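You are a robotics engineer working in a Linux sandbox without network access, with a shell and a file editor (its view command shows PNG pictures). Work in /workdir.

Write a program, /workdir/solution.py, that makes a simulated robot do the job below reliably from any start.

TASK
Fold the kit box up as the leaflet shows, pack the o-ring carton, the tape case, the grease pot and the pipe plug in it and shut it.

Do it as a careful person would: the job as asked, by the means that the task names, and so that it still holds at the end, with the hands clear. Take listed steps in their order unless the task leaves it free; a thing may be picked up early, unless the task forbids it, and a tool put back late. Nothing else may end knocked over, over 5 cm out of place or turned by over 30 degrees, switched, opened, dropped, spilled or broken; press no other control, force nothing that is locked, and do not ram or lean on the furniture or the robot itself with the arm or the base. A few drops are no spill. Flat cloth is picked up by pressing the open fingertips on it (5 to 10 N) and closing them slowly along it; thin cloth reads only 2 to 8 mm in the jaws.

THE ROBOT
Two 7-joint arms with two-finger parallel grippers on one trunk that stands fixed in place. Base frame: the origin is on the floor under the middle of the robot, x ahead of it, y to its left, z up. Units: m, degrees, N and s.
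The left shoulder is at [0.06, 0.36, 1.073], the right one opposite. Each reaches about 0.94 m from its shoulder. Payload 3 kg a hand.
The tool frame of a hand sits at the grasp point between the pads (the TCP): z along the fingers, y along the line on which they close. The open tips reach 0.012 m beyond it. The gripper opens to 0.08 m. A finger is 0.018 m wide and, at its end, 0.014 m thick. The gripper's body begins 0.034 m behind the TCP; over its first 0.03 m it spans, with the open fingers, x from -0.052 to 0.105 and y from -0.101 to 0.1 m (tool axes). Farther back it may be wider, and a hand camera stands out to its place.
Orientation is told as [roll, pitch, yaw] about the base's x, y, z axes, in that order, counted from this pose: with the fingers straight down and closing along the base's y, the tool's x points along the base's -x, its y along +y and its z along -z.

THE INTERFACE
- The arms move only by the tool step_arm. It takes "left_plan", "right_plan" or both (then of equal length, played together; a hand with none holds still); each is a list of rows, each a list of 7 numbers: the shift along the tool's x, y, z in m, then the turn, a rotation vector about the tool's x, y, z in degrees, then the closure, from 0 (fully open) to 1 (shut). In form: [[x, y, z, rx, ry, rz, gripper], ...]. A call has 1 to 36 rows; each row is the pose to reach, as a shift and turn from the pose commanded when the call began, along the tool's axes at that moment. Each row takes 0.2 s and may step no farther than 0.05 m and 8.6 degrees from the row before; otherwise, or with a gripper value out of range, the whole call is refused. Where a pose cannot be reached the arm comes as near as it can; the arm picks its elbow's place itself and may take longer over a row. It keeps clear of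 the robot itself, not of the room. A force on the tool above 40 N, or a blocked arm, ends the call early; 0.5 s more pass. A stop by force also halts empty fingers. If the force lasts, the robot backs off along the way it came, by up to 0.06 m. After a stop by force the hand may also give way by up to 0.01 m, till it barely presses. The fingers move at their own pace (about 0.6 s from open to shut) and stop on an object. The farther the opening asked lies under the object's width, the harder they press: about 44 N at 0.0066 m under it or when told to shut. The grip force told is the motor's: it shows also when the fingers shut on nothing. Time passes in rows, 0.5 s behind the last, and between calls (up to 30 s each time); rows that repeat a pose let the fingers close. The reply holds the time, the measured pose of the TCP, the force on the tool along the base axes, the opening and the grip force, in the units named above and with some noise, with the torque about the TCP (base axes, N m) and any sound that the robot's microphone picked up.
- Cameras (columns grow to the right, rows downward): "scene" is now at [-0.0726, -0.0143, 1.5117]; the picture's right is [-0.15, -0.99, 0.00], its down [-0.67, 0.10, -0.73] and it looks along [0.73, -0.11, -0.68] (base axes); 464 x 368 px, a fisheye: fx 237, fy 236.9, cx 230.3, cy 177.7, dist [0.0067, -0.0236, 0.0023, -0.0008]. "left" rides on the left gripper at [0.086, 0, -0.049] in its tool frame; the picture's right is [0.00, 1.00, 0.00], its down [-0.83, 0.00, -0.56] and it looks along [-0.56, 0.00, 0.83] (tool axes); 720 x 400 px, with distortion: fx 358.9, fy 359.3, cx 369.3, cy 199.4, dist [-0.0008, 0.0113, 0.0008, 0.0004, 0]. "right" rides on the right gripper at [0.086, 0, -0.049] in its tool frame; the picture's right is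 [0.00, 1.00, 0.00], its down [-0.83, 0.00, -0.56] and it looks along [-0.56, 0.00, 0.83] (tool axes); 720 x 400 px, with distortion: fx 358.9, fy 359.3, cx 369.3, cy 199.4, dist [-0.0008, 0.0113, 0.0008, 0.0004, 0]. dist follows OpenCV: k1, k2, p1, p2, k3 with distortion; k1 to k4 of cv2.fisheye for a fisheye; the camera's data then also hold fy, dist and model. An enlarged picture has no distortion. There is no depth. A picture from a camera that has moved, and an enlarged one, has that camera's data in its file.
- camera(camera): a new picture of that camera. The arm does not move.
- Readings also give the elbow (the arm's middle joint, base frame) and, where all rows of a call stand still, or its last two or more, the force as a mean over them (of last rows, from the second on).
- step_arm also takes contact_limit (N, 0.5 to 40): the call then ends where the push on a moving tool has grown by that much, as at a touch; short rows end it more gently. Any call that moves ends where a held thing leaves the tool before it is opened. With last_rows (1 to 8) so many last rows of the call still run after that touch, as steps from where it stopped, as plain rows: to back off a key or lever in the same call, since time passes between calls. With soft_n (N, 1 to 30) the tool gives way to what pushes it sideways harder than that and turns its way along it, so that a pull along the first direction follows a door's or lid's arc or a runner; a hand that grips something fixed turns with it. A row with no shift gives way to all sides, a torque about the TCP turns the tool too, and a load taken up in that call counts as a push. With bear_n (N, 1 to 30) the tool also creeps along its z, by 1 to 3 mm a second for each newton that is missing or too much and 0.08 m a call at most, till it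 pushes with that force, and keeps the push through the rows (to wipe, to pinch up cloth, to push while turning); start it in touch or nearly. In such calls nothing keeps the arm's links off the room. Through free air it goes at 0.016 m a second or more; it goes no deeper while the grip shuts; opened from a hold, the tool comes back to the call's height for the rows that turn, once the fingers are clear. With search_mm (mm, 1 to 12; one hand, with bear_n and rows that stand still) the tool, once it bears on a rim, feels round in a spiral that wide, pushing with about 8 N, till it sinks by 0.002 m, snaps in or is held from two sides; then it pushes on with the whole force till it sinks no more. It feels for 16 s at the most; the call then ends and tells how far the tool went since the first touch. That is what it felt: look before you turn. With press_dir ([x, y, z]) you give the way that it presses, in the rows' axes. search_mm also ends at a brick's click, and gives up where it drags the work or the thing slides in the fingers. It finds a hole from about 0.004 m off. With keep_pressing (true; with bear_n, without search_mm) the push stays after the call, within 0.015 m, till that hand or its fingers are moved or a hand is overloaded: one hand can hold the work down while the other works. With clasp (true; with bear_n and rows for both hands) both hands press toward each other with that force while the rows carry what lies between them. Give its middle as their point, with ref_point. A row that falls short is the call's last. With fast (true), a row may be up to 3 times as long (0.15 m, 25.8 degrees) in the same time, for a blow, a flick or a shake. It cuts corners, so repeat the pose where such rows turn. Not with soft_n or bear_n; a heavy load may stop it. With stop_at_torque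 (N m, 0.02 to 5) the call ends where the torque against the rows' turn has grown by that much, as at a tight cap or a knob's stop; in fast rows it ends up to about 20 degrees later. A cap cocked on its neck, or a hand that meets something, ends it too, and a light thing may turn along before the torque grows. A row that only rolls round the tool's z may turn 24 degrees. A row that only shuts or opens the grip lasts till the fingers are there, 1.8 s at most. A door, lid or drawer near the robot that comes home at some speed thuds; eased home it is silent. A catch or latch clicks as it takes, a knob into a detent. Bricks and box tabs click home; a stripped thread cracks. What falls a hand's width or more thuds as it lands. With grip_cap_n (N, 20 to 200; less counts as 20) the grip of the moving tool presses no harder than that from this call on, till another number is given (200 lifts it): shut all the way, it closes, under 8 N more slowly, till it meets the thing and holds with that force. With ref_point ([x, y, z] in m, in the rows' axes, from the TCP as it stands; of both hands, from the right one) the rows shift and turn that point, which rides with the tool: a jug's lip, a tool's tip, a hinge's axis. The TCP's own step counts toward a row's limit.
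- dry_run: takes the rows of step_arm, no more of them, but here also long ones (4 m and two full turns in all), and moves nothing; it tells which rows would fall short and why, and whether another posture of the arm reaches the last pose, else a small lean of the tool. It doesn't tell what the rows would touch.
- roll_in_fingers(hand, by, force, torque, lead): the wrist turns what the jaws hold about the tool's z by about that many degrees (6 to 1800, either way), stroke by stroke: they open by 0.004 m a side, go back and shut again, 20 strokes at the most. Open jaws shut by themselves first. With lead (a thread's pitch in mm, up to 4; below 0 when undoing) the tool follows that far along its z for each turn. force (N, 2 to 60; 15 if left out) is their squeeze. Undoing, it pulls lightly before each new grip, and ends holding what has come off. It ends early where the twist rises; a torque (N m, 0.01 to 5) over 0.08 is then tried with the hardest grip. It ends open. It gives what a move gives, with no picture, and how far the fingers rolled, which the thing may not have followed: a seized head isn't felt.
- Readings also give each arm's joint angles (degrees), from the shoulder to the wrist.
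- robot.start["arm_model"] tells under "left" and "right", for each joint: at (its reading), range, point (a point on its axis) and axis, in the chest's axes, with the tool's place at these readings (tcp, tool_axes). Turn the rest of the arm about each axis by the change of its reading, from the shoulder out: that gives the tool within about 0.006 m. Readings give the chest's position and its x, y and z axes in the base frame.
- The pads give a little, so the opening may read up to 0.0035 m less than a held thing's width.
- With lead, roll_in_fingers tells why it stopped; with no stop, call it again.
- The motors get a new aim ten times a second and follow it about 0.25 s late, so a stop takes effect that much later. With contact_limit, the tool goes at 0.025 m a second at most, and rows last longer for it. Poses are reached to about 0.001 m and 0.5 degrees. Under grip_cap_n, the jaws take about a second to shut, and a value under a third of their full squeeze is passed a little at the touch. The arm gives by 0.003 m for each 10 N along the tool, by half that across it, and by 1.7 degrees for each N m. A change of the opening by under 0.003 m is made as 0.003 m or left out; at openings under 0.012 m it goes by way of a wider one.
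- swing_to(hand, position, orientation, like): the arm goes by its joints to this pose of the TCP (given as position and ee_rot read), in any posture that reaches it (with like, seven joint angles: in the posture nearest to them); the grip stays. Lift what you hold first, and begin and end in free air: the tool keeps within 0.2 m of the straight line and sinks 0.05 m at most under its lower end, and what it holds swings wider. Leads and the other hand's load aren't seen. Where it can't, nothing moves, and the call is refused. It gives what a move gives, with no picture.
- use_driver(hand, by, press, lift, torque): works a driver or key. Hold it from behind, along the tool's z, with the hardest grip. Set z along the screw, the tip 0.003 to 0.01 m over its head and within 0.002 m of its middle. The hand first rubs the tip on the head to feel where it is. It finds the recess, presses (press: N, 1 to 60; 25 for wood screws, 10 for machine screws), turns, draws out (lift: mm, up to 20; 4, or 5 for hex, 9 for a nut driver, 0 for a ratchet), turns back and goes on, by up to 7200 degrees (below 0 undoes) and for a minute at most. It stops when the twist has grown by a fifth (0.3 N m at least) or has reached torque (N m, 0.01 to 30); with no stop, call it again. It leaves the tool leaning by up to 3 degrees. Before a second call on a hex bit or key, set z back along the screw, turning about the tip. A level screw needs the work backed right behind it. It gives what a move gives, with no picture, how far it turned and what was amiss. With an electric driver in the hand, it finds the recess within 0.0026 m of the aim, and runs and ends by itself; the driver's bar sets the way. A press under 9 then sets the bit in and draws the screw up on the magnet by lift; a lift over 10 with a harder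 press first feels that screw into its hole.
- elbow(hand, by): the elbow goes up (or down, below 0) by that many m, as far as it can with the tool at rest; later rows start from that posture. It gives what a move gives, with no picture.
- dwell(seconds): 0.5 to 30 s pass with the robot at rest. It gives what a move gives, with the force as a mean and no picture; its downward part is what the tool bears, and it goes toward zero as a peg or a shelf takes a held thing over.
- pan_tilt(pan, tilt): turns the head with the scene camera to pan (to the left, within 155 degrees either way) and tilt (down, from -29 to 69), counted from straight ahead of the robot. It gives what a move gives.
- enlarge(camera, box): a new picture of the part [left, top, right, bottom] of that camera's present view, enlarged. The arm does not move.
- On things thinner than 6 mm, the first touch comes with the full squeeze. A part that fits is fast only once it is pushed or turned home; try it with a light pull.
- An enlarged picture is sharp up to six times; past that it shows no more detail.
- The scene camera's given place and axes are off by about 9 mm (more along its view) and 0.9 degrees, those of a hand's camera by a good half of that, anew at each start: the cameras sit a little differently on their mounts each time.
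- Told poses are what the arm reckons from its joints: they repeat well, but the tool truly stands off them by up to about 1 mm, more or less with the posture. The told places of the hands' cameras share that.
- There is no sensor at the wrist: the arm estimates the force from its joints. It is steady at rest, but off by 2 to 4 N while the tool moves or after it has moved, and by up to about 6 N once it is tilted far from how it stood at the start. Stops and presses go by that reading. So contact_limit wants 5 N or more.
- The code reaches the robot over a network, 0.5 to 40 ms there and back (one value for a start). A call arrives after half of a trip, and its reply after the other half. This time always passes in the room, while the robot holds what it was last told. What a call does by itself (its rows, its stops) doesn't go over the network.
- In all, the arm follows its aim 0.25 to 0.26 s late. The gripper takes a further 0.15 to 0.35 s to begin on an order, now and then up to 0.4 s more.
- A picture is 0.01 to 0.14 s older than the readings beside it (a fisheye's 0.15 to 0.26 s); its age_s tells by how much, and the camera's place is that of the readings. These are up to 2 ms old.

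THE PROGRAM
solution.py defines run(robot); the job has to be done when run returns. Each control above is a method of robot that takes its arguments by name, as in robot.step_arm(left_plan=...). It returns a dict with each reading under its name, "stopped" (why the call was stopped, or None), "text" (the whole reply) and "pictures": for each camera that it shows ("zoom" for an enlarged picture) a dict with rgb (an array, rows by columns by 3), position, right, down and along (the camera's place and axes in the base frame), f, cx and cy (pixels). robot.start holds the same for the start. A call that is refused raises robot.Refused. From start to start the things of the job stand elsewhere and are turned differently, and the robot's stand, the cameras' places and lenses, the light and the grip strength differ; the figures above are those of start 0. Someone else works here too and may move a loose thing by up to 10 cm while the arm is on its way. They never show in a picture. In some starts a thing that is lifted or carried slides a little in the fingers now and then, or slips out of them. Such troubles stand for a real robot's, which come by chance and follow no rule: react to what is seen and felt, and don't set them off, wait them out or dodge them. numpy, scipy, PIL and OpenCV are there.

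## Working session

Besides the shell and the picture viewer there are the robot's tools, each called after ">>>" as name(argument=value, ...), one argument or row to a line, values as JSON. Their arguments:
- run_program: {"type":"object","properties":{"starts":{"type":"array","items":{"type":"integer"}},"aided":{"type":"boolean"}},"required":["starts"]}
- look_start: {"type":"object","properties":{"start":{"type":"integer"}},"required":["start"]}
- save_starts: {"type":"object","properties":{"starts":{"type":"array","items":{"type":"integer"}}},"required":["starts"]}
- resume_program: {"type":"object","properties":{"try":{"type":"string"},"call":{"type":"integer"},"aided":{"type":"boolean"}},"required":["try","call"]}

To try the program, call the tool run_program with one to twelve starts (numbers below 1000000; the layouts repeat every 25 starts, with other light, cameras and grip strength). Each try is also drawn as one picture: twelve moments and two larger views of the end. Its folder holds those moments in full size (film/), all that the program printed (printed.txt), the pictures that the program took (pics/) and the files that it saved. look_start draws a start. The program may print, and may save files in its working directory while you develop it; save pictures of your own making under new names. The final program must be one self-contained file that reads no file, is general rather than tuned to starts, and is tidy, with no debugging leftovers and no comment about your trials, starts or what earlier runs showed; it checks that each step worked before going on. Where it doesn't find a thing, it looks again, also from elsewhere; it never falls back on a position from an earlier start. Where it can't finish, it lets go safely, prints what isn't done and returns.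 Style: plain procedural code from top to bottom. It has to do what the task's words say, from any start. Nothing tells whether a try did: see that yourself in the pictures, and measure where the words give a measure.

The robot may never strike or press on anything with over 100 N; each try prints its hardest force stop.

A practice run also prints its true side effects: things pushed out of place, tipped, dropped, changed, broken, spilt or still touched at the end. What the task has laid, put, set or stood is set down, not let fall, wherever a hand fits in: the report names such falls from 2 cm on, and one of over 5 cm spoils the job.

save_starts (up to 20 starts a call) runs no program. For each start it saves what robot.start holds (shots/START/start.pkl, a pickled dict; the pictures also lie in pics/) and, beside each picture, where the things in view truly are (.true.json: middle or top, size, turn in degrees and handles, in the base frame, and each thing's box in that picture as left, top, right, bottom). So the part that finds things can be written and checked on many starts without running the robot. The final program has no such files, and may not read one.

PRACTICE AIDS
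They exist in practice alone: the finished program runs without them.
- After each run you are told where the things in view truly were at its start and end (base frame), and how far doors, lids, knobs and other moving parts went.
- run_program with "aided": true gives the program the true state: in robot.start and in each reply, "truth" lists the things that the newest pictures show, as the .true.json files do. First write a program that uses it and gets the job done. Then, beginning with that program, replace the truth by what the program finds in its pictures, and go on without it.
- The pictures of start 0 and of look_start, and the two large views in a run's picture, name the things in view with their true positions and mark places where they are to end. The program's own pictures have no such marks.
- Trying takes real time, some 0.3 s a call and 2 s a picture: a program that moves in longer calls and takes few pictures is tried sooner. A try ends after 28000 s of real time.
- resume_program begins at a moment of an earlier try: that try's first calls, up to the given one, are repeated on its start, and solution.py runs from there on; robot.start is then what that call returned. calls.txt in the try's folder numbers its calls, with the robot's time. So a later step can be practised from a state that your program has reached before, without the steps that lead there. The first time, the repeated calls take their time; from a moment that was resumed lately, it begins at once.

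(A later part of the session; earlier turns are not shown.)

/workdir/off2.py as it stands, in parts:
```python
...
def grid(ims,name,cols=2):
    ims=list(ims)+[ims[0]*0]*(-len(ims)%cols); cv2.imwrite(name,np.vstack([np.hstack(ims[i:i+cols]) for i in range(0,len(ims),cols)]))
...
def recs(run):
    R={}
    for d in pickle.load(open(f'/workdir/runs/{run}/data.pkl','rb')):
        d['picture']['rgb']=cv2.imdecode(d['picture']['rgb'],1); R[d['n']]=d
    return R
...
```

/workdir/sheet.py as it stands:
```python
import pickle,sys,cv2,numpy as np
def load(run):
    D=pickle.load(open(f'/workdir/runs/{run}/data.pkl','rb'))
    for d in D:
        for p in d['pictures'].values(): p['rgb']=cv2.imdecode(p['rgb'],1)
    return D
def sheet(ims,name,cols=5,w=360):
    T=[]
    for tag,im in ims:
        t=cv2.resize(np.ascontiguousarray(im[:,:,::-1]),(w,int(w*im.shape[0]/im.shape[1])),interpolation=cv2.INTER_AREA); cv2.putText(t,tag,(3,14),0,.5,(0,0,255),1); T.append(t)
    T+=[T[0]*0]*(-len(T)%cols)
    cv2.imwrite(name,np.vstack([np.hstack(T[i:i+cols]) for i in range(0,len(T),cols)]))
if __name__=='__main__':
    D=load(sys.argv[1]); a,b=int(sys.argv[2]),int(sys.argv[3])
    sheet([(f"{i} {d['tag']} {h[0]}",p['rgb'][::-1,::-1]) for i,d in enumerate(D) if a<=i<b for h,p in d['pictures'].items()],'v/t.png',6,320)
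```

```bash
cd /workdir; ls runs/057_start38/pics | sed -n '60,140p' | tr '\n' ' '; cat off2.py
```

```text
066_right.png 077_left.json 077_left.png 078_right.json 078_right.png 080_left.json 080_left.png 081_right.json 081_right.png 085_left.json 085_left.png 086_right.json 086_right.png 094_right.json 094_right.png 096_left.json 096_left.png 097_right.json 097_right.png 104_left.json 104_left.png 105_right.json 105_right.png 107_left.json 107_left.png 108_right.json 108_right.png 115_left.json 115_left.png 116_right.json 116_right.png 118_left.json 118_left.png 119_right.json 119_right.png 124_left.json 124_left.png 126_left.json 126_left.png 127_right.json 127_right.png 129_left.json 129_left.png 130_right.json 130_right.png 138_left.json 138_left.png 139_right.json 139_right.png 141_right.json 141_right.png 143_right.json 143_right.png 149_right.json 149_right.png 154_right.json 154_right.png 156_right.json 156_right.png 162_right.json 162_right.png 167_right.json 167_right.png 169_right.json 169_right.png 178_left.json 178_left.png 179_right.json 179_right.png 181_right.json 181_right.png 183_right.json 183_right.png 185_right.json 185_right.png 187_right.json 187_right.png 189_right.json 189_right.png 191_right.json 191_right.png # offline harness for src/
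import numpy as np,cv2,pickle,sys,time,glob
from sheet import load as load0, sheet
for f in sorted(glob.glob('/workdir/src/*.py')): exec(compile(open(f).read(),f,'exec'))
np.set_printoptions(precision=1,suppress=True,linewidth=220)
def fresh(): S.update(mount={h:np.zeros(6) for h in ('left','right','scene')},white={h:np.ones(3) for h in ('left','right','scene')},watched=[],angles={},queue={h:[] for h in HANDS})
def load(run):
    D=load0(run); fresh()
    for d in D:
        for h,p in d['pictures'].items(): p.setdefault('camera',h)
    return D
def pics(*ds): return [develop(p) for d in ds for p in d['pictures'].values()]
def err(f,t): return np.r_[turned(f[:2]-t[:2],-t[2]),f[2]-t[2]]
def sh(n): return ''.join(w[0] for w in n.split()) if ' ' in n else n
def ren(a): return {k.replace('lid wing','wing').replace('lid flap','flap'):v for k,v in a.items()}
def overlay(P,frame,angles,z=1):
    out=[]
    for p in P:
        im=cv2.resize(np.clip(p['rgb']*(200/np.percentile(p['rgb'],95)),0,255).astype(np.uint8),None,fx=z,fy=z,interpolation=cv2.INTER_CUBIC)
        for q in edges_in_view(p,frame,angles,np.arange(len(EDGE)),False)[1]: cv2.circle(im,tuple(np.int32(((q+.5)*z-.5)*16)),20,(255,0,0),-1,16,4)
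        out.append(im[::-1,::-1,::-1])
    return out
def grid(ims,name,cols=2):
    ims=list(ims)+[ims[0]*0]*(-len(ims)%cols); cv2.imwrite(name,np.vstack([np.hstack(ims[i:i+cols]) for i in range(0,len(ims),cols)]))
RUNS=['055_start3','055_start4','055_start5','055_start11','055_start22','052_start21','048_start1','048_start2','048_start13']
def nominal(a,tag):
    n={}
    for k,v in ren(a).items():
        if abs(v)<4: continue
        if 'ear' in k: n[k]=-29 if v<0 else 90 if 'front' in k and a['front wall']>50 else 86
        elif 'side' in k: n[k]=87
        elif 'wing' in k: n[k]=94
        elif k=='flap': n[k]=50 if tag=='flap pried' else 88 if tag=='shut' else 75
        elif k=='back wall': n[k]=88 if tag=='shut' else 41
        elif k=='lid': n[k]=91 if tag=='shut' else 11
        else: n[k]=90
    return n
def recs(run):
    R={}
    for d in pickle.load(open(f'/workdir/runs/{run}/data.pkl','rb')):
        d['picture']['rgb']=cv2.imdecode(d['picture']['rgb'],1); R[d['n']]=d
    return R
def moment(R,*ns):
    S.update(pickle.loads(pickle.dumps(R[ns[-1]]['state']))); return [develop(R[n]['picture']) for n in ns]
def tangles(R,n): return {k:t['now'] for k,t in R[n]['truth'].items() if 'now' in t}
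def tframe(R,n): k=R[n]['truth']['kit box']; return np.array([k['centre'][0]*1000,k['centre'][1]*1000,k['yaw']-90])
```

View /workdir/runs/057_start38/film.png

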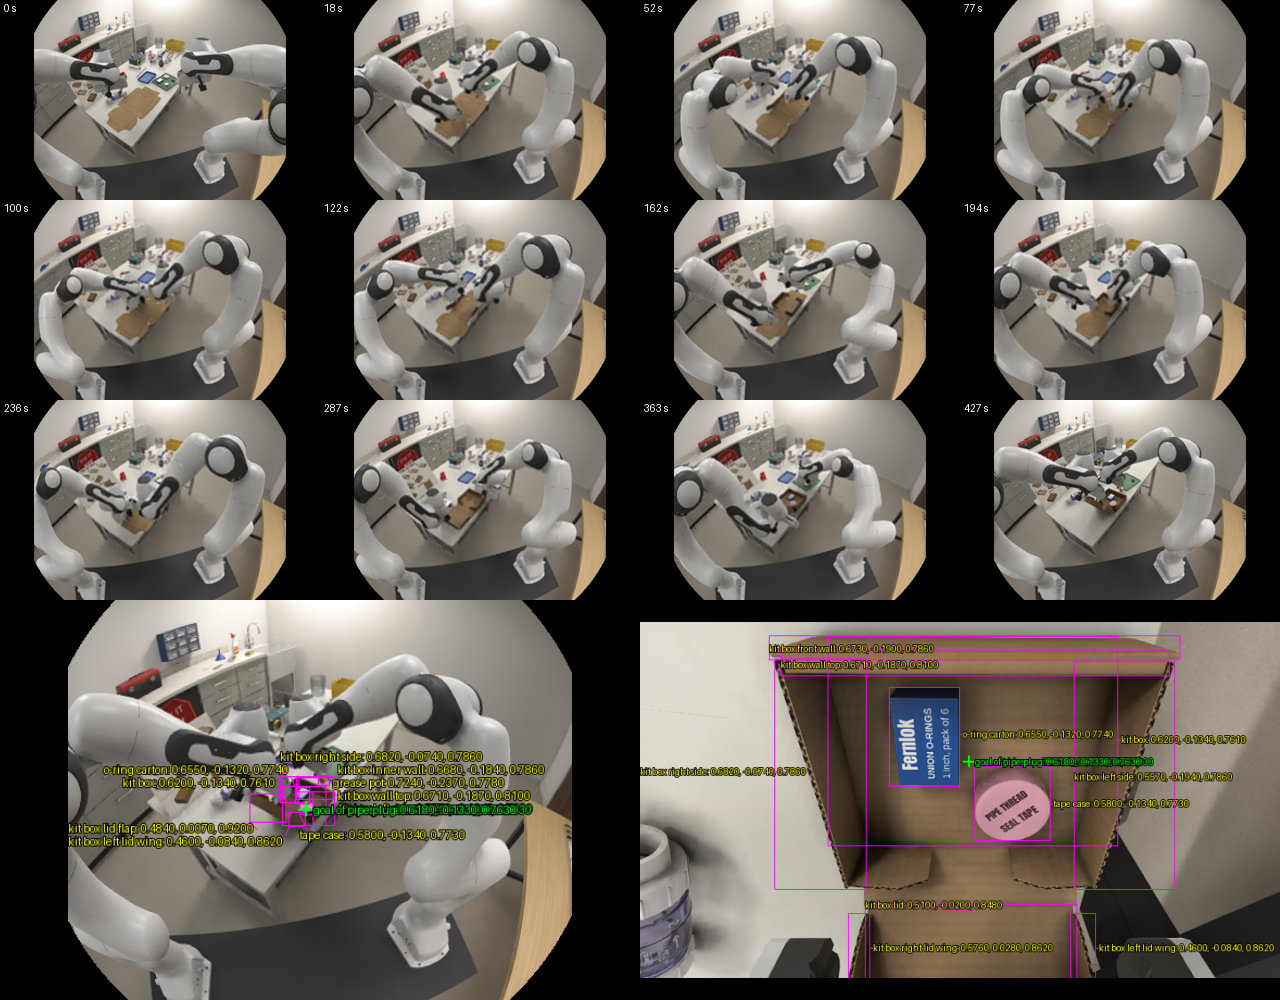

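```bash
cd /workdir; cat > t1.py <<'E'
from off2 import *
R=recs('057_start38')
ims=[R[n]['picture']['rgb'][::-1,::-1,::-1] for n in (138,149,151,153,155,163)]
grid(ims,'v/t.png')
print(R[149]['truth']['grease pot']); print(R[138]['truth'])
E
python3 t1.py
```

```text
{'name': 'grease pot', 'centre': [0.724, -0.237, 0.778], 'size': [0.036, 0.036, 0.022], 'yaw': -135.0, 'tilt': 85, 'foot_top_z': [0.753, 0.802]}
{'kit box': {'name': 'kit box', 'centre': [0.62, -0.134, 0.761], 'size': [0.173, 0.153, 0.003], 'yaw': 44.0, 'tilt': 0, 'foot_top_z': [0.76, 0.763]}, 'o-ring carton': {'name': 'o-ring carton', 'centre': [0.655, -0.132, 0.774], 'size': [0.056, 0.038, 0.022], 'yaw': -47.0, 'tilt': 0, 'foot_top_z': [0.763, 0.785]}, 'inside': {'name': 'kit box inside', 'top': [0.618, -0.133, 0.763], 'size': [0.146, 0.116], 'yaw': 44.0}, 'tape case': {'name': 'tape case', 'centre': [0.58, -0.134, 0.773], 'size': [0.052, 0.052, 0.02], 'yaw': -95.0, 'tilt': 0, 'foot_top_z': [0.763, 0.783]}, 'grease pot': {'name': 'grease pot', 'centre': [0.781, -0.3, 0.775], 'size': [0.036, 0.036, 0.022], 'yaw': -57.0, 'tilt': 0, 'foot_top_z': [0.764, 0.786]}, 'pipe plug': {'name': 'pipe plug', 'centre': [0.832, -0.378, 0.775], 'size': [0.032, 0.032, 0.023], 'yaw': -42.0, 'tilt': 0, 'foot_top_z': [0.764, 0.787]}, 'lid': {'name': 'kit box lid', 'centre': [0.51, -0.02, 0.848], 'moves': 'turns', 'axis': [0.72, 0.69, 0.0], 'pivot': [0.541, -0.052, 0.792], 'now': 10.6, 'shut_open': [90.0, 0.0]}, 'flap': {'name': 'kit box lid flap', 'centre': [0.484, 0.007, 0.92], 'handles': [[0.488, 0.003, 0.931]], 'moves': 'turns', 'axis': [0.72, 0.69, 0.0], 'pivot': [0.478, 0.013, 0.903], 'now': 66.5, 'shut_open': [90.0, 0.0]}, 'right wing': {'name': 'kit box right lid wing', 'centre': [0.576, 0.028, 0.862], 'handles': [[0.578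, 0.025, 0.879]], 'moves': 'turns', 'axis': [0.44, -0.46, -0.77], 'pivot': [0.569, 0.037, 0.848], 'now': 93.0, 'shut_open': [90.0, 0.0]}, 'back wall': {'name': 'kit box back wall', 'centre': [0.554, -0.066, 0.777], 'moves': 'turns', 'axis': [0.72, 0.69, 0.0], 'pivot': [0.567, -0.079, 0.761], 'now': 39.9, 'shut_open': [90.0, 0.0]}, 'left wing': {'name': 'kit box left lid wing', 'centre': [0.46, -0.084, 0.862], 'handles': [[0.463, -0.087, 0.879]], 'moves': 'turns', 'axis': [-0.44, 0.46, 0.77], 'pivot': [0.45, -0.076, 0.848], 'now': 93.1, 'shut_open': [90.0, 0.0]}, 'right back ear': {'name': 'kit box right back ear', 'centre': [0.611, -0.038, 0.786], 'handles': [[0.595, -0.051, 0.782]], 'moves': 'turns', 'axis': [0.01, 0.01, 1.0], 'pivot': [0.632, -0.021, 0.786], 'now': 85.1, 'shut_open': [90.0, 0.0]}, 'left back ear': {'name': 'kit box left back ear', 'centre': [0.525, -0.121, 0.786], 'handles': [[0.538, -0.106, 0.776]], 'moves': 'turns', 'axis': [0.0, 0.0, -1.0], 'pivot': [0.507, -0.141, 0.786], 'now': 85.9, 'shut_open': [90.0, 0.0]}, 'inlet union nut': {'name': 'inlet union nut', 'centre': [0.702, 0.215, 0.791], 'size': [0.061, 0.061, 0.029], 'yaw': -159.0, 'tilt': 90, 'foot_top_z': [0.76, 0.821]}, 'inlet tailpiece': {'name': 'inlet tailpiece', 'centre': [0.696, 0.232, 0.791], 'size': [0.049, 0.049, 0.032], 'yaw': 21.0, 'tilt': 90, 'foot_top_z': [0.766, 0.815]}, 'clear check valve': {'name': 'clear check valve', 'centre': [0.724, 0.158, 0.791], 'size': [0.061, 0.061, 0.192], 'yaw': 21.0, 'tilt': 90, 'foot_top_z': [0.76, 0.821]}, 'front wall': {'name': 'kit box front wall', 'centre': [0.673, -0.19, 0.786], 'moves': 'turns', 'axis': [-0.72, -0.69, 0.0], 'pivot': [0.673, -0.189, 0.761], 'now': 89.4, 'shut_open': [90.0, 0.0]}, 'wall top': {'name': 'kit box wall top', 'centre':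 [0.671, -0.187, 0.81], 'moves': 'turns', 'axis': [-0.72, -0.69, 0.0], 'pivot': [0.673, -0.19, 0.809], 'now': 89.1, 'shut_open': [90.0, 0.0]}, 'inner wall': {'name': 'kit box inner wall', 'centre': [0.668, -0.184, 0.786], 'handles': [[0.668, -0.184, 0.77]], 'moves': 'turns', 'axis': [-0.72, -0.69, 0.0], 'pivot': [0.668, -0.185, 0.81], 'now': 90.0, 'shut_open': [90.0, 0.0]}, 'right front ear': {'name': 'kit box right front ear', 'centre': [0.712, -0.147, 0.786], 'handles': [[0.696, -0.163, 0.782]], 'moves': 'turns', 'axis': [-0.01, -0.01, -1.0], 'pivot': [0.733, -0.127, 0.786], 'now': 89.6, 'shut_open': [90.0, 0.0]}, 'left front ear': {'name': 'kit box left front ear', 'centre': [0.629, -0.227, 0.786], 'handles': [[0.646, -0.211, 0.776]], 'moves': 'turns', 'axis': [0.0, 0.0, 1.0], 'pivot': [0.608, -0.247, 0.786], 'now': 89.6, 'shut_open': [90.0, 0.0]}, 'right side': {'name': 'kit box right side', 'centre': [0.682, -0.074, 0.786], 'moves': 'turns', 'axis': [0.69, -0.72, 0.0], 'pivot': [0.682, -0.074, 0.761], 'now': 89.2, 'shut_open': [90.0, 0.0]}, 'outlet tailpiece': {'name': 'outlet tailpiece', 'centre': [0.753, 0.083, 0.791], 'size': [0.049, 0.049, 0.032], 'yaw': -159.0, 'tilt': 90, 'foot_top_z': [0.766, 0.815]}, 'left side': {'name': 'kit box left side', 'centre': [0.557, -0.194, 0.786], 'moves': 'turns', 'axis': [-0.69, 0.72, 0.0], 'pivot': [0.557, -0.194, 0.761], 'now': 89.9, 'shut_open': [90.0, 0.0]}, 'outlet union nut': {'name': 'outlet union nut', 'centre': [0.746, 0.101, 0.791], 'size': [0.061, 0.061, 0.029], 'yaw': 21.0, 'tilt': 90, 'foot_top_z': [0.76, 0.821]}, 'green goods tray': {'name': 'green goods tray', 'centre': [0.841, -0.315, 0.766], 'size': [0.21, 0.19, 0.012], 'yaw': -57.0, 'tilt': 0, 'foot_top_z': [0.76, 0.772]}, 'blue parts tray': {'name': 'blue parts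 tray', 'centre': [0.948, -0.148, 0.77], 'size': [0.17, 0.12, 0.02], 'yaw': -43.0, 'tilt': 0, 'foot_top_z': [0.76, 0.78]}, 'grey union nut': {'name': 'grey union nut', 'centre': [1.131, -0.339, 0.801], 'size': [0.061, 0.061, 0.029], 'yaw': -45.0, 'tilt': 0, 'foot_top_z': [0.787, 0.816]}}
```

View /workdir/v/t.png

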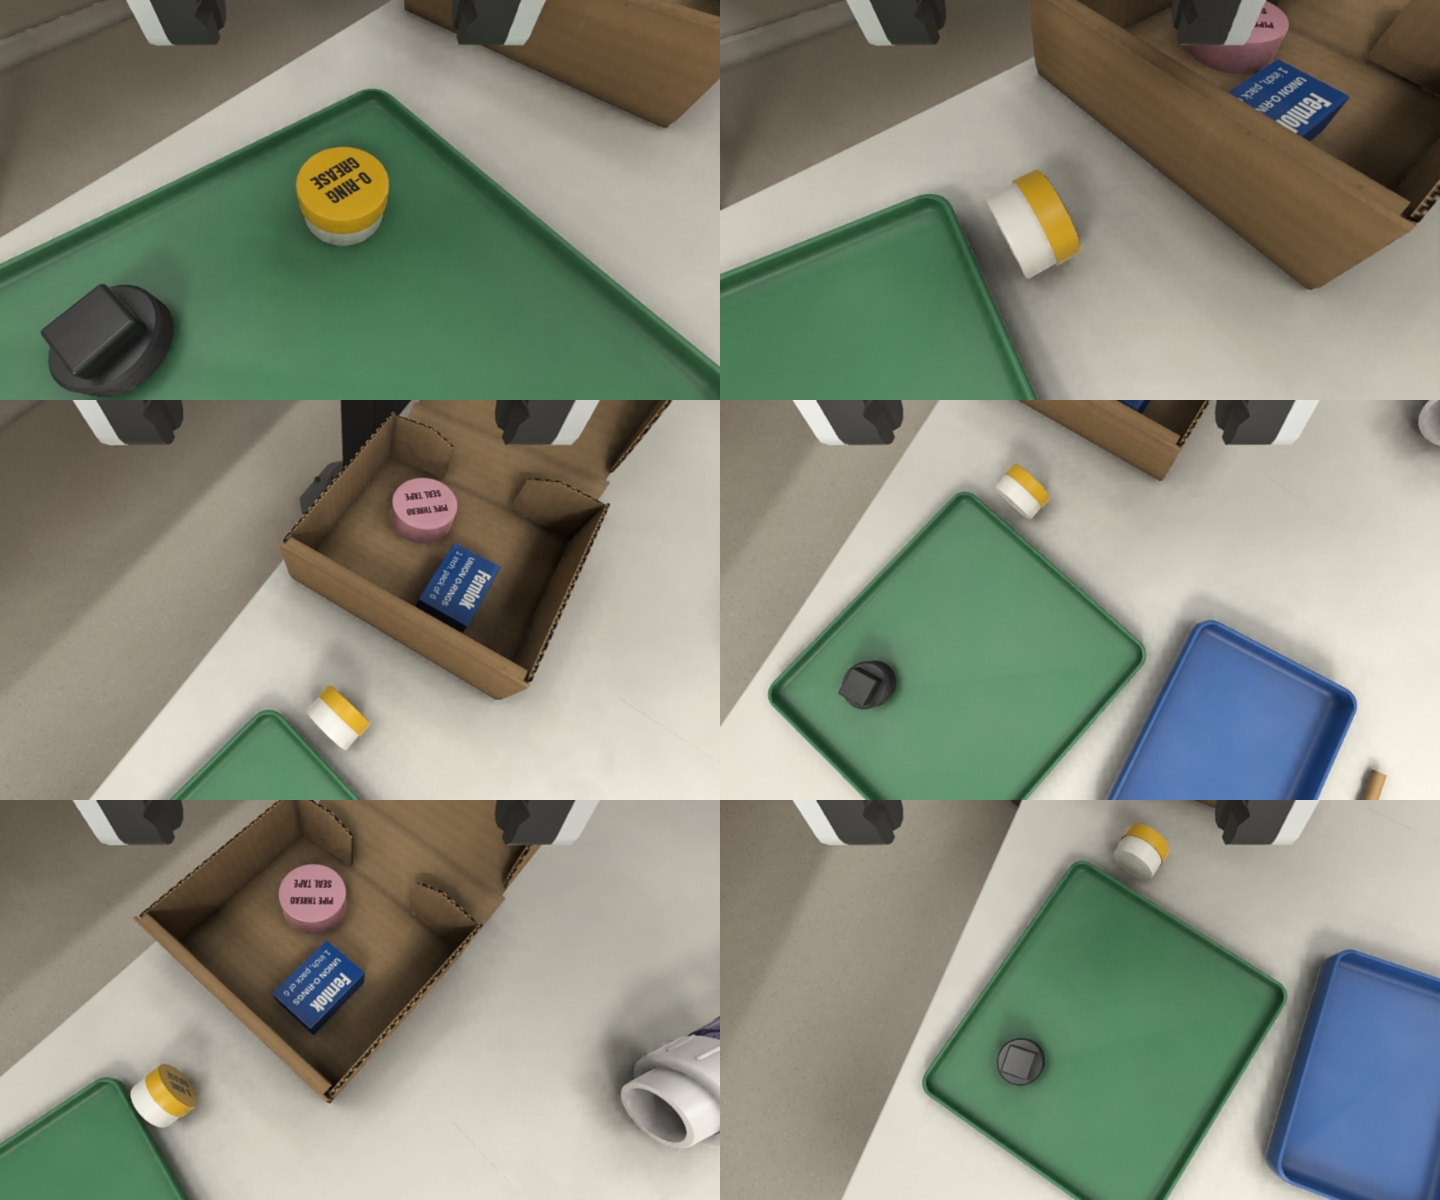

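```bash
cd /workdir; grep -A3 -E '^#(16|19|20|29|30) ' runs/057_start31/log.txt | cut -c1-330; ls runs/057_start31/film; for r in 26 27 29 33 35 38 43 45 48; do echo == $r; grep corner runs/057_start$r/log.txt; sed -n '/^== 3/,/^== 4/p' runs/057_start$r/log.txt | grep '^#' | cut -c1-260; done
```

```text
#16 t=25 L[-26.1 100 85] F[0 0 0] g79.9 q[41, 35, -5, 101, 7, 45, -12] R[25.9 -42 84] F[-0 -1 -3] g59.9 q[2, 13, 18, 144, 0, 15, -26] |  box[0.8 -0.0 -0.2]
   look@18 moved [0.2 0.2 0.0] sup 0.75 RS=0(1.3) RFE=0(1.2) RBE=0(0.7) err [-0.2 0.6 0.2] home 4
#19 t=28 R[25.9 -41 4.1] F[-4 -5 16] g59.9 q[7, 26, 11, 141, -6, 4, -22] |  box[0.6 -0.2 -0.2]
#20 t=36 L[-27.0 83 37] F[-1 -0 0] g79.9 q[42, 40, -4, 101, 6, 39, -9] R[27.9 -44 4.7] F[-2 1 -0] g59.9 q[6, 26, 12, 141, -6, 5, -24] |  box[0.5 -17.2 -0.2]
   STOP stopped in row 36 (right hand): the force on the tool passed its limit at 40 N (the readings are from after the stop); the commanded pose is now the measured on
TROUBLE 20 a move ended early
#21 t=39 L[-27.3 85 101] F[-1 -0 -0] g79.9 q[42, 33, -4, 102, 5, 45, -9] R[27.1 -45 100] F[-1 1 -0] g74.0 q[-2, 10, 22, 144, 2, 18, -29] |  box[-2.3 -17.2 -0.2]
--
#29 t=52 R[25.5 -42 1.5] F[-1 -4 13] g59.9 q[8, 26, 11, 144, -1, 2, -27] |  box[0.8 -0.4 -0.2]
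#30 t=60 L[-26.6 84 37] F[-0 1 1] g79.9 q[42, 40, -2, 102, 4, 39, -7] R[26.4 -44 1.6] F[-0 -1 -0] g59.9 q[6, 25, 12, 145, -2, 1, -28] |  box[1.4 -8.2 1.8]
   STOP stopped in row 36 (right hand): the force on the tool passed its limit at 40 N (the readings are from after the stop); the commanded pose is now the measured on
TROUBLE 30 a move ended early
#31 t=63 L[-26.5 84 100] F[1 2 1] g79.9 q[42, 33, -2, 103, 4, 45, -7] R[26.3 -45 99] F[-1 -0 -1] g74.0 q[-1, 8, 21, 148, 6, 15, -32] |  box[0.7 -7.5 1.8]
00_0s.png
01_0s.png
02_6s.png
03_17s.png
04_25s.png
05_36s.png
06_36s.png
07_44s.png
08_52s.png
09_59s.png
10_67s.png
11_68s.png
== 26
   corner [234 35 -45] 202 sup [9.3 8.2 7.3 7.9] err [0.9 0.3 -0.3]
#16 t=27 L[-26.3 100 85] F[-2 -4 -1] g80.1 q[44, 36, -8, 100, 10, 45, -15] R[26.6 -42 85] F[-0 -1 0] g60.0 q[-2, 13, 22, 144, -3, 15, -22] |  box[0.0 -0.3 -0.3]
#19 t=30 R[26.1 -42 4.3] F[-3 -4 18] g60.3 q[6, 27, 12, 141, -11, 4, -17] |  box[-0.2 0.0 -0.2]
#20 t=38 L[-26.5 71 38] F[-3 5 1] g80.1 q[45, 40, -6, 100, 9, 40, -12] R[26.0 -42 4.3] F[-3 -7 23] g60.3 q[5, 27, 12, 141, -11, 5, -18] | RS=58 box[-0.9 -0.7 0.8]
#21 t=46 L[-26.2 71 26.6] F[-1 3 1] g0.0 q[44, 45, -11, 94, 38, 52, 54] R[26.2 -42 4.3] F[-3 -5 22] g60.0 q[5, 27, 12, 141, -11, 4, -18] | RS=131 box[-0.9 -0.7 -0.2]
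#22 t=53 L[-25.9 115 85] F[-2 -1 -0] g0.0 q[42, 41, -14, 92, 35, 60, 54] R[25.8 -43 85] F[-1 1 -0] g60.0 q[-3, 14, 23, 144, -4, 15, -22] | RBE=-28 RFE=-30 RS=86 box[-0.9 -0.7 -0.2]
== 27
   corner [268 140 -45] 182 sup [9.1 8.6 8.2 8.4] err [-0.1 -0.6 0.3]
#16 t=25 L[-26.4 100 85] F[1 1 0] g80.1 q[19, 32, 8, 108, -3, 42, -16] R[26.0 -42 85] F[-0 0 -1] g60.1 q[15, 22, 14, 128, -6, 21, -13] |  box[0.7 -0.4 -0.1]
#19 t=28 R[27.0 -41 4.7] F[-0 -4 14] g60.1 q[18, 34, 10, 125, -10, 12, -11] |  box[0.3 0.3 -0.4]
#20 t=36 L[-26.4 71 38] F[-1 7 4] g80.1 q[22, 36, 8, 109, -4, 36, -12] R[26.9 -42 4.6] F[-1 -9 23] g60.1 q[18, 34, 10, 125, -10, 13, -11] | RS=60 box[0.3 -1.2 0.6]
#21 t=44 L[-25.6 72 26.4] F[0 5 2] g0.0 q[22, 40, 3, 102, 26, 48, 52] R[27.0 -41 4.6] F[-1 -7 23] g60.1 q[18, 34, 10, 125, -10, 13, -11] | RS=131 box[0.3 0.3 -0.4]
#22 t=51 L[-25.4 115 85] F[1 1 2] g0.0 q[20, 36, 1, 98, 24, 57, 52] R[26.3 -42 85] F[-0 -1 0] g60.1 q[15, 23, 14, 128, -6, 21, -13] | RBE=-28 RFE=-30 RS=86 box[0.3 -1.2 -0.4]
== 29
   corner [267 139 -44] 75 sup [9.1 8.8 7.5 8.0] err [0.6 0.8 -0.2]
#13 t=20 L[-26.5 101 85] F[0 -1 0] g80.2 q[26, 32, 1, 107, 2, 42, -20] R[25.3 -42 84] F[0 -0 0] g60.0 q[14, 23, 15, 127, -7, 22, -12] |  box[-0.4 -0.1 0.2]
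#16 t=24 R[25.9 -41 4.7] F[-2 -6 20] g60.0 q[18, 34, 10, 124, -11, 13, -10] |  box[1.1 -1.5 -0.1]
#17 t=32 L[-26.1 71 38] F[-2 6 2] g80.2 q[28, 36, 1, 108, 2, 36, -16] R[26.0 -42 4.7] F[-2 -7 22] g60.0 q[18, 34, 11, 124, -11, 13, -10] | RS=57 box[0.4 -2.2 0.9]
#18 t=39 L[-25.6 71 27.1] F[-1 1 1] g0.0 q[28, 41, -4, 100, 31, 51, 49] R[26.1 -41 4.7] F[-2 -4 21] g60.0 q[18, 34, 11, 124, -11, 13, -10] | RS=130 box[0.4 -0.7 -0.1]
#19 t=46 L[-25.6 115 85] F[1 -0 1] g0.0 q[26, 37, -6, 97, 28, 59, 49] R[26.2 -42 84] F[-0 1 -0] g60.0 q[14, 23, 15, 127, -8, 21, -12] | RBE=-28 RFE=-30 RS=85 box[0.4 -2.2 -0.1]
== 33
   corner [269 147 -46] 178 sup [8.9 8.9 7.2 8.3] err [0.1 -0.5 -0.5]
#16 t=27 L[-26.3 100 85] F[1 0 2] g80.1 q[29, 32, -2, 107, 5, 42, -23] R[26.2 -42 85] F[1 1 1] g59.9 q[11, 22, 18, 129, -11, 20, -6] |  box[-1.1 0.3 0.7]
#19 t=31 R[26.3 -42 4.4] F[0 -4 16] g59.9 q[16, 34, 11, 126, -16, 12, -3] |  box[0.2 -2.0 0.4]
#20 t=38 L[-26.2 72 37] F[-0 6 4] g80.1 q[32, 36, -3, 109, 6, 36, -22] R[26.2 -42 4.3] F[-1 -9 24] g59.9 q[16, 34, 12, 126, -16, 12, -3] | RS=57 box[0.2 -2.0 0.4]
#21 t=46 L[-26.2 72 26.9] F[1 2 4] g0.0 q[32, 41, -8, 100, 33, 53, 45] R[26.3 -42 4.3] F[-1 -8 24] g59.9 q[16, 34, 11, 126, -16, 12, -3] | RS=128 box[-0.5 -1.3 0.4]
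#22 t=53 L[-25.7 115 85] F[1 -1 2] g0.0 q[31, 38, -12, 96, 31, 61, 46] R[26.5 -43 85] F[-0 -1 -1] g59.9 q[11, 22, 18, 129, -11, 20, -6] | RBE=-28 RFE=-30 RS=85 box[0.2 -2.0 0.4]
== 35
   corner [266 142 -45] 67 sup [9.0 9.0 7.6 7.5] err [-1.5 0.1 -0.3]
#13 t=19 L[-25.8 100 85] F[0 0 -1] g80.0 q[36, 32, -10, 107, 11, 42, -25] R[25.9 -42 85] F[0 -0 1] g60.2 q[14, 22, 15, 128, -7, 21, -11] |  box[1.1 0.1 -0.4]
#16 t=23 R[25.8 -42 4.0] F[-1 -5 18] g60.2 q[18, 34, 10, 125, -11, 12, -9] |  box[1.9 0.7 -0.4]
#17 t=30 L[-26.3 71 38] F[-2 7 4] g80.0 q[38, 36, -9, 109, 12, 36, -23] R[26.4 -42 4.1] F[-2 -8 22] g60.2 q[18, 34, 10, 125, -11, 12, -9] | RS=60 box[1.2 -0.0 0.6]
#18 t=38 L[-25.4 71 26.1] F[1 5 2] g0.0 q[38, 42, -15, 100, 39, 54, 44] R[26.6 -42 4.2] F[-1 -7 22] g60.2 q[18, 34, 10, 125, -11, 12, -9] | RS=132 box[1.9 0.7 0.6]
#19 t=45 L[-25.9 115 85] F[0 0 -0] g0.0 q[35, 38, -17, 97, 35, 61, 45] R[26.4 -43 85] F[-1 -1 1] g60.2 q[14, 22, 15, 128, -7, 21, -11] | RBE=-28 RFE=-30 RS=86 box[1.2 -0.0 0.6]
== 38
   corner [270 74 -46] 167 sup [8.5 8.9 7.8 8.7] err [0.3 -0.0 0.1]
#16 t=26 L[-25.7 100 85] F[1 -1 -1] g80.0 q[33, 37, -1, 97, 3, 46, -16] R[25.6 -42 85] F[0 -0 -0] g60.0 q[5, 19, 17, 134, -5, 19, -19] |  box[0.7 -0.8 0.6]
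#19 t=29 R[26.0 -42 4.6] F[-2 -5 16] g59.9 q[10, 31, 11, 131, -10, 9, -16] |  box[-0.1 -1.3 0.7]
#20 t=37 L[-26.2 71 38] F[-1 5 4] g80.0 q[36, 41, -1, 98, 4, 41, -14] R[26.0 -42 4.5] F[-2 -8 23] g59.9 q[10, 31, 12, 131, -10, 10, -16] | RS=58 box[-0.1 -1.3 0.7]
#21 t=45 L[-25.2 72 27.5] F[-2 3 3] g0.0 q[35, 46, -6, 90, 32, 54, 53] R[26.2 -42 4.5] F[-2 -7 23] g59.9 q[10, 31, 11, 131, -10, 9, -16] | RS=129 box[-0.1 -1.3 0.7]
#22 t=52 L[-25.2 115 85] F[2 0 2] g0.0 q[32, 43, -8, 88, 30, 62, 54] R[25.7 -42 85] F[-2 0 -1] g60.0 q[5, 19, 17, 134, -6, 19, -19] | RBE=-28 RFE=-30 RS=85 box[-0.1 -1.3 0.7]
== 43
   corner [268 146 -46] 127 sup [9.1 8.9 7.5 7.6] err [-0.3 -0.4 -0.9]
#16 t=26 L[-25.8 100 85] F[-1 1 1] g80.0 q[17, 32, 11, 107, -5, 42, -16] R[25.3 -42 85] F[-2 -3 -0] g60.1 q[13, 22, 16, 129, -9, 20, -8] |  box[0.3 1.0 0.2]
#19 t=29 R[25.8 -41 4.7] F[-3 -4 16] g59.9 q[18, 34, 10, 126, -14, 12, -5] |  box[0.3 0.0 0.0]
#20 t=37 L[-26.6 72 38] F[-5 8 4] g80.0 q[20, 36, 10, 109, -7, 36, -12] R[25.8 -42 4.6] F[-3 -8 23] g59.9 q[17, 34, 11, 126, -14, 12, -6] | RS=58 box[-0.4 -0.7 1.0]
#21 t=44 L[-25.7 71 26.7] F[-1 7 2] g0.0 q[22, 41, 3, 101, 24, 49, 51] R[25.9 -41 4.6] F[-3 -7 23] g59.9 q[17, 34, 11, 126, -14, 12, -5] | RS=132 box[0.3 0.0 1.0]
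#22 t=51 L[-25.7 115 85] F[-1 1 -0] g0.0 q[20, 37, 2, 97, 22, 58, 51] R[25.9 -42 85] F[-3 0 -2] g60.1 q[13, 22, 16, 129, -9, 21, -8] | RBE=-29 RFE=-31 RS=86 box[0.3 -1.4 1.0]
== 45
   corner [268 138 -45] 206 sup [8.7 8.8 7.1 8.3] err [-0.3 1.4 0.4]
#16 t=26 L[-25.6 100 85] F[-1 1 0] g80.0 q[15, 32, 12, 107, -7, 42, -13] R[26.2 -42 85] F[-2 -1 2] g60.0 q[15, 23, 14, 127, -6, 22, -14] |  box[0.2 -0.4 0.0]
#19 t=29 R[26.7 -42 4.6] F[-1 -5 19] g60.0 q[18, 34, 10, 124, -9, 13, -12] |  box[0.5 0.6 0.1]
#20 t=37 L[-26.1 71 38] F[-1 6 3] g80.0 q[18, 36, 11, 109, -8, 36, -9] R[26.8 -42 4.6] F[-3 -7 22] g60.0 q[18, 34, 10, 124, -9, 13, -13] | RS=59 box[0.5 -0.8 0.1]
#21 t=44 L[-25.7 71 26.7] F[-3 2 3] g0.0 q[20, 41, 6, 101, 23, 48, 54] R[26.9 -41 4.6] F[-3 -6 21] g60.0 q[18, 34, 10, 124, -9, 13, -13] | RS=132 box[-0.2 -0.1 0.1]
#22 t=51 L[-25.6 115 84] F[-1 1 0] g0.0 q[17, 37, 4, 98, 21, 56, 54] R[26.4 -42 84] F[-1 -2 1] g60.0 q[15, 23, 14, 127, -6, 21, -14] | RBE=-29 RFE=-31 RS=86 box[0.5 -0.8 0.1]
== 48
   corner [268 139 -45] 192 sup [9.1 8.8 7.2 8.3] err [-0.0 -1.0 -0.2]
#16 t=28 L[-26.0 100 86] F[-1 -1 -0] g80.0 q[40, 33, -15, 106, 15, 44, -29] R[26.0 -42 85] F[1 -1 -0] g60.0 q[12, 23, 17, 127, -10, 21, -8] |  box[-0.4 0.7 -0.3]
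#19 t=31 R[26.5 -41 4.6] F[-0 -4 16] g60.0 q[16, 34, 11, 125, -15, 12, -5] |  box[-0.6 0.2 -0.3]
#20 t=39 L[-27.0 72 38] F[-3 6 3] g80.0 q[42, 37, -14, 108, 17, 38, -28] R[26.5 -42 4.5] F[-1 -8 24] g60.0 q[16, 34, 12, 125, -15, 12, -5] | RS=57 box[-1.3 -0.5 0.7]
#21 t=46 L[-26.0 72 27.2] F[-1 1 3] g0.0 q[41, 43, -19, 98, 42, 56, 42] R[26.5 -42 4.6] F[-1 -7 23] g60.0 q[16, 34, 12, 125, -15, 12, -5] | RS=130 box[-1.3 -0.5 0.7]
#22 t=54 L[-26.2 115 85] F[0 -1 0] g0.0 q[39, 40, -22, 95, 38, 64, 43] R[26.3 -42 84] F[1 0 1] g60.0 q[12, 23, 17, 127, -10, 21, -8] | RBE=-28 RFE=-30 RS=85 box[-1.3 -0.5 0.7]
```

```bash
cd /workdir; python3 - <<'E'
import cv2,numpy as np
f=['04_25s','05_36s','06_36s','09_59s']
ims=[cv2.imread(f'runs/057_start31/film/{x}.png') for x in f]
print([i.shape for i in ims])
ims=[cv2.resize(i,(928,736),interpolation=cv2.INTER_CUBIC)[100:600,120:820] for i in ims]
cv2.imwrite('v/t.png',np.vstack([np.hstack(ims[:2]),np.hstack(ims[2:])]))
E
sed -n 15,32p runs/057_start31/calls.txt | cut -c1-300; grep -n "" runs/057_start31/log.txt | sed -n 12,22p | cut -c1-400
```

```text
[(400, 640, 3), (400, 640, 3), (400, 640, 3), (400, 640, 3)]
15 21.7 s camera
16 25.0 s step_arm
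17 25.0 s camera
18 25.0 s camera
19 28.4 s step_arm
20 36.1 s step_arm
21 39.4 s step_arm
22 43.8 s step_arm
23 44.6 s elbow
24 44.6 s camera
25 44.6 s camera
26 48.4 s step_arm
27 48.4 s camera
28 48.4 s camera
29 51.8 s step_arm
30 59.5 s step_arm
31 62.6 s step_arm
32 66.9 s step_arm
12:#16 t=25 L[-26.1 100 85] F[0 0 0] g79.9 q[41, 35, -5, 101, 7, 45, -12] R[25.9 -42 84] F[-0 -1 -3] g59.9 q[2, 13, 18, 144, 0, 15, -26] |  box[0.8 -0.0 -0.2]
13:   look@18 moved [0.2 0.2 0.0] sup 0.75 RS=0(1.3) RFE=0(1.2) RBE=0(0.7) err [-0.2 0.6 0.2] home 4
14:#19 t=28 R[25.9 -41 4.1] F[-4 -5 16] g59.9 q[7, 26, 11, 141, -6, 4, -22] |  box[0.6 -0.2 -0.2]
15:#20 t=36 L[-27.0 83 37] F[-1 -0 0] g79.9 q[42, 40, -4, 101, 6, 39, -9] R[27.9 -44 4.7] F[-2 1 -0] g59.9 q[6, 26, 12, 141, -6, 5, -24] |  box[0.5 -17.2 -0.2]
16:   STOP stopped in row 36 (right hand): the force on the tool passed its limit at 40 N (the readings are from after the stop); the commanded pose is now the measured on
17:TROUBLE 20 a move ended early
18:#21 t=39 L[-27.3 85 101] F[-1 -0 -0] g79.9 q[42, 33, -4, 102, 5, 45, -9] R[27.1 -45 100] F[-1 1 -0] g74.0 q[-2, 10, 22, 144, 2, 18, -29] |  box[-2.3 -17.2 -0.2]
19:#22 t=44 L[-199 1.7 210] F[-2 1 -0] g79.9 q[45, -4, 1, 137, 0, 47, 1] R[69 0.2 210] F[1 0 -3] g79.9 q[-4, 8, 23, 123, -4, 50, -113] |  box[-2.3 -17.2 -0.2]
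20:   look@25 moved [-2.7 -17.9 -0.1] sup 0.81 RS=6(1.4) RFE=0(1.1) RBE=-2(1.4) err [-0.8 -0.2 0.1] home 17
21:#26 t=48 L[-26.1 102 85] F[0 1 -0] g79.9 q[40, 35, -3, 102, 5, 44, -10] R[24.8 -42 84] F[1 -1 1] g59.9 q[4, 11, 16, 147, 4, 14, -29] |  box[0.4 0.7 -0.1]
22:   look@28 moved [0.3 0.4 0.1] sup 0.73 RS=0(1.3) RFE=0(1.2) RBE=-2(0.7) err [-0.2 -0.2 0.2] home 16
```

View /workdir/v/t.png

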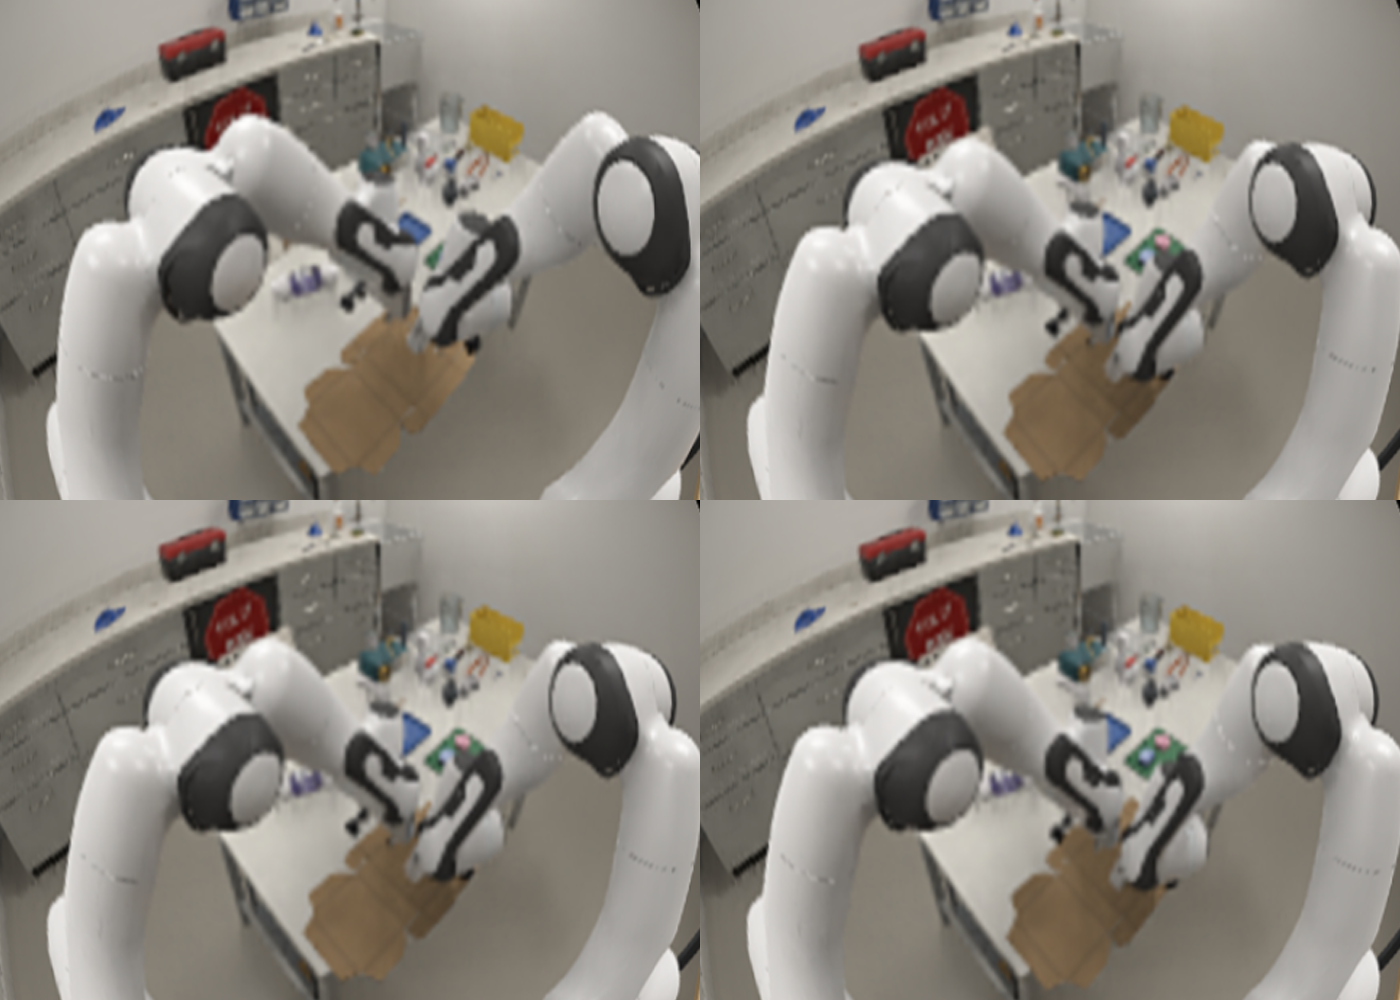

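```bash
cd /workdir; ls runs/057_start31/pics | grep png | tr '\n' ' '; cat > t1.py <<'E'
from off2 import *
R=recs('057_start31')
for n in R: 
    T=R[n]['truth']; print(n,T.get('kit box'),{k:T[k]['now'] for k in T if 'now' in T[k] and abs(T[k]['now'])>0.4})
ims=[R[n]['picture']['rgb'][::-1,::-1,::-1] for n in (17,18,24,25,27,28)]
grid(ims,'v/t.png')
E
python3 t1.py
```

```text
000_left.png 000_right.png 000_scene.png 001_scene.png 002_left.png 003_right.png 006_left.png 007_right.png 009_left.png 010_right.png 013_left.png 014_right.png 016_left.png 017_right.png 020_left.png 021_right.png 029_left.png 030_right.png 032_left.png 033_right.png 042_left.png 043_right.png 1 {'name': 'kit box', 'centre': [0.605, -0.089, 0.761], 'size': [0.173, 0.153, 0.003], 'yaw': 50.0, 'tilt': 0, 'foot_top_z': [0.76, 0.763]} {}
2 {'name': 'kit box', 'centre': [0.605, -0.089, 0.761], 'size': [0.173, 0.153, 0.003], 'yaw': 50.0, 'tilt': 0, 'foot_top_z': [0.76, 0.763]} {}
3 {'name': 'kit box', 'centre': [0.605, -0.089, 0.761], 'size': [0.173, 0.153, 0.003], 'yaw': 50.0, 'tilt': 0, 'foot_top_z': [0.76, 0.763]} {}
5 {'name': 'kit box', 'centre': [0.605, -0.089, 0.761], 'size': [0.173, 0.153, 0.003], 'yaw': 50.0, 'tilt': 0, 'foot_top_z': [0.76, 0.763]} {}
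6 {'name': 'kit box', 'centre': [0.605, -0.089, 0.761], 'size': [0.173, 0.153, 0.003], 'yaw': 50.0, 'tilt': 0, 'foot_top_z': [0.76, 0.763]} {}
8 {'name': 'kit box', 'centre': [0.605, -0.089, 0.761], 'size': [0.173, 0.153, 0.003], 'yaw': 50.0, 'tilt': 0, 'foot_top_z': [0.76, 0.763]} {}
9 {'name': 'kit box', 'centre': [0.605, -0.089, 0.761], 'size': [0.173, 0.153, 0.003], 'yaw': 50.0, 'tilt': 0, 'foot_top_z': [0.76, 0.763]} {}
11 {'name': 'kit box', 'centre': [0.546, -0.122, 0.762], 'size': [0.173, 0.153, 0.003], 'yaw': 47.0, 'tilt': 0, 'foot_top_z': [0.76, 0.763]} {}
12 {'name': 'kit box', 'centre': [0.546, -0.122, 0.762], 'size': [0.173, 0.153, 0.003], 'yaw': 47.0, 'tilt': 0, 'foot_top_z': [0.76, 0.763]} {}
14 {'name': 'kit box', 'centre': [0.537, -0.13, 0.762], 'size': [0.173, 0.153, 0.003], 'yaw': 45.0, 'tilt': 0, 'foot_top_z': [0.76, 0.763]} {}
15 {'name': 'kit box', 'centre': [0.537, -0.13, 0.762], 'size': [0.173, 0.153, 0.003], 'yaw': 45.0, 'tilt': 0, 'foot_top_z': [0.76, 0.763]} {}
17 {'name': 'kit box', 'centre': [0.537, -0.13, 0.762], 'size': [0.173, 0.153, 0.003], 'yaw': 45.0, 'tilt': 0, 'foot_top_z': [0.76, 0.763]} {}
18 {'name': 'kit box', 'centre': [0.537, -0.13, 0.762], 'size': [0.173, 0.153, 0.003], 'yaw': 45.0, 'tilt': 0, 'foot_top_z': [0.76, 0.763]} {}
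24 {'name': 'kit box', 'centre': [0.523, -0.14, 0.762], 'size': [0.173, 0.153, 0.003], 'yaw': 45.0, 'tilt': 0, 'foot_top_z': [0.76, 0.763]} {'right side': 0.7, 'right front ear': 0.5}
25 {'name': 'kit box', 'centre': [0.523, -0.14, 0.762], 'size': [0.173, 0.153, 0.003], 'yaw': 45.0, 'tilt': 0, 'foot_top_z': [0.76, 0.763]} {'right side': 0.7, 'right front ear': 0.5}
27 {'name': 'kit box', 'centre': [0.523, -0.14, 0.762], 'size': [0.173, 0.153, 0.003], 'yaw': 45.0, 'tilt': 0, 'foot_top_z': [0.76, 0.763]} {'right side': 0.7, 'right front ear': 0.5}
28 {'name': 'kit box', 'centre': [0.523, -0.14, 0.762], 'size': [0.173, 0.153, 0.003], 'yaw': 45.0, 'tilt': 0, 'foot_top_z': [0.76, 0.763]} {'right side': 0.7, 'right front ear': 0.5}
34 {'name': 'kit box', 'centre': [0.518, -0.146, 0.762], 'size': [0.173, 0.153, 0.003], 'yaw': 47.0, 'tilt': 0, 'foot_top_z': [0.76, 0.763]} {}
35 {'name': 'kit box', 'centre': [0.518, -0.146, 0.762], 'size': [0.173, 0.153, 0.003], 'yaw': 47.0, 'tilt': 0, 'foot_top_z': [0.76, 0.763]} {}
```

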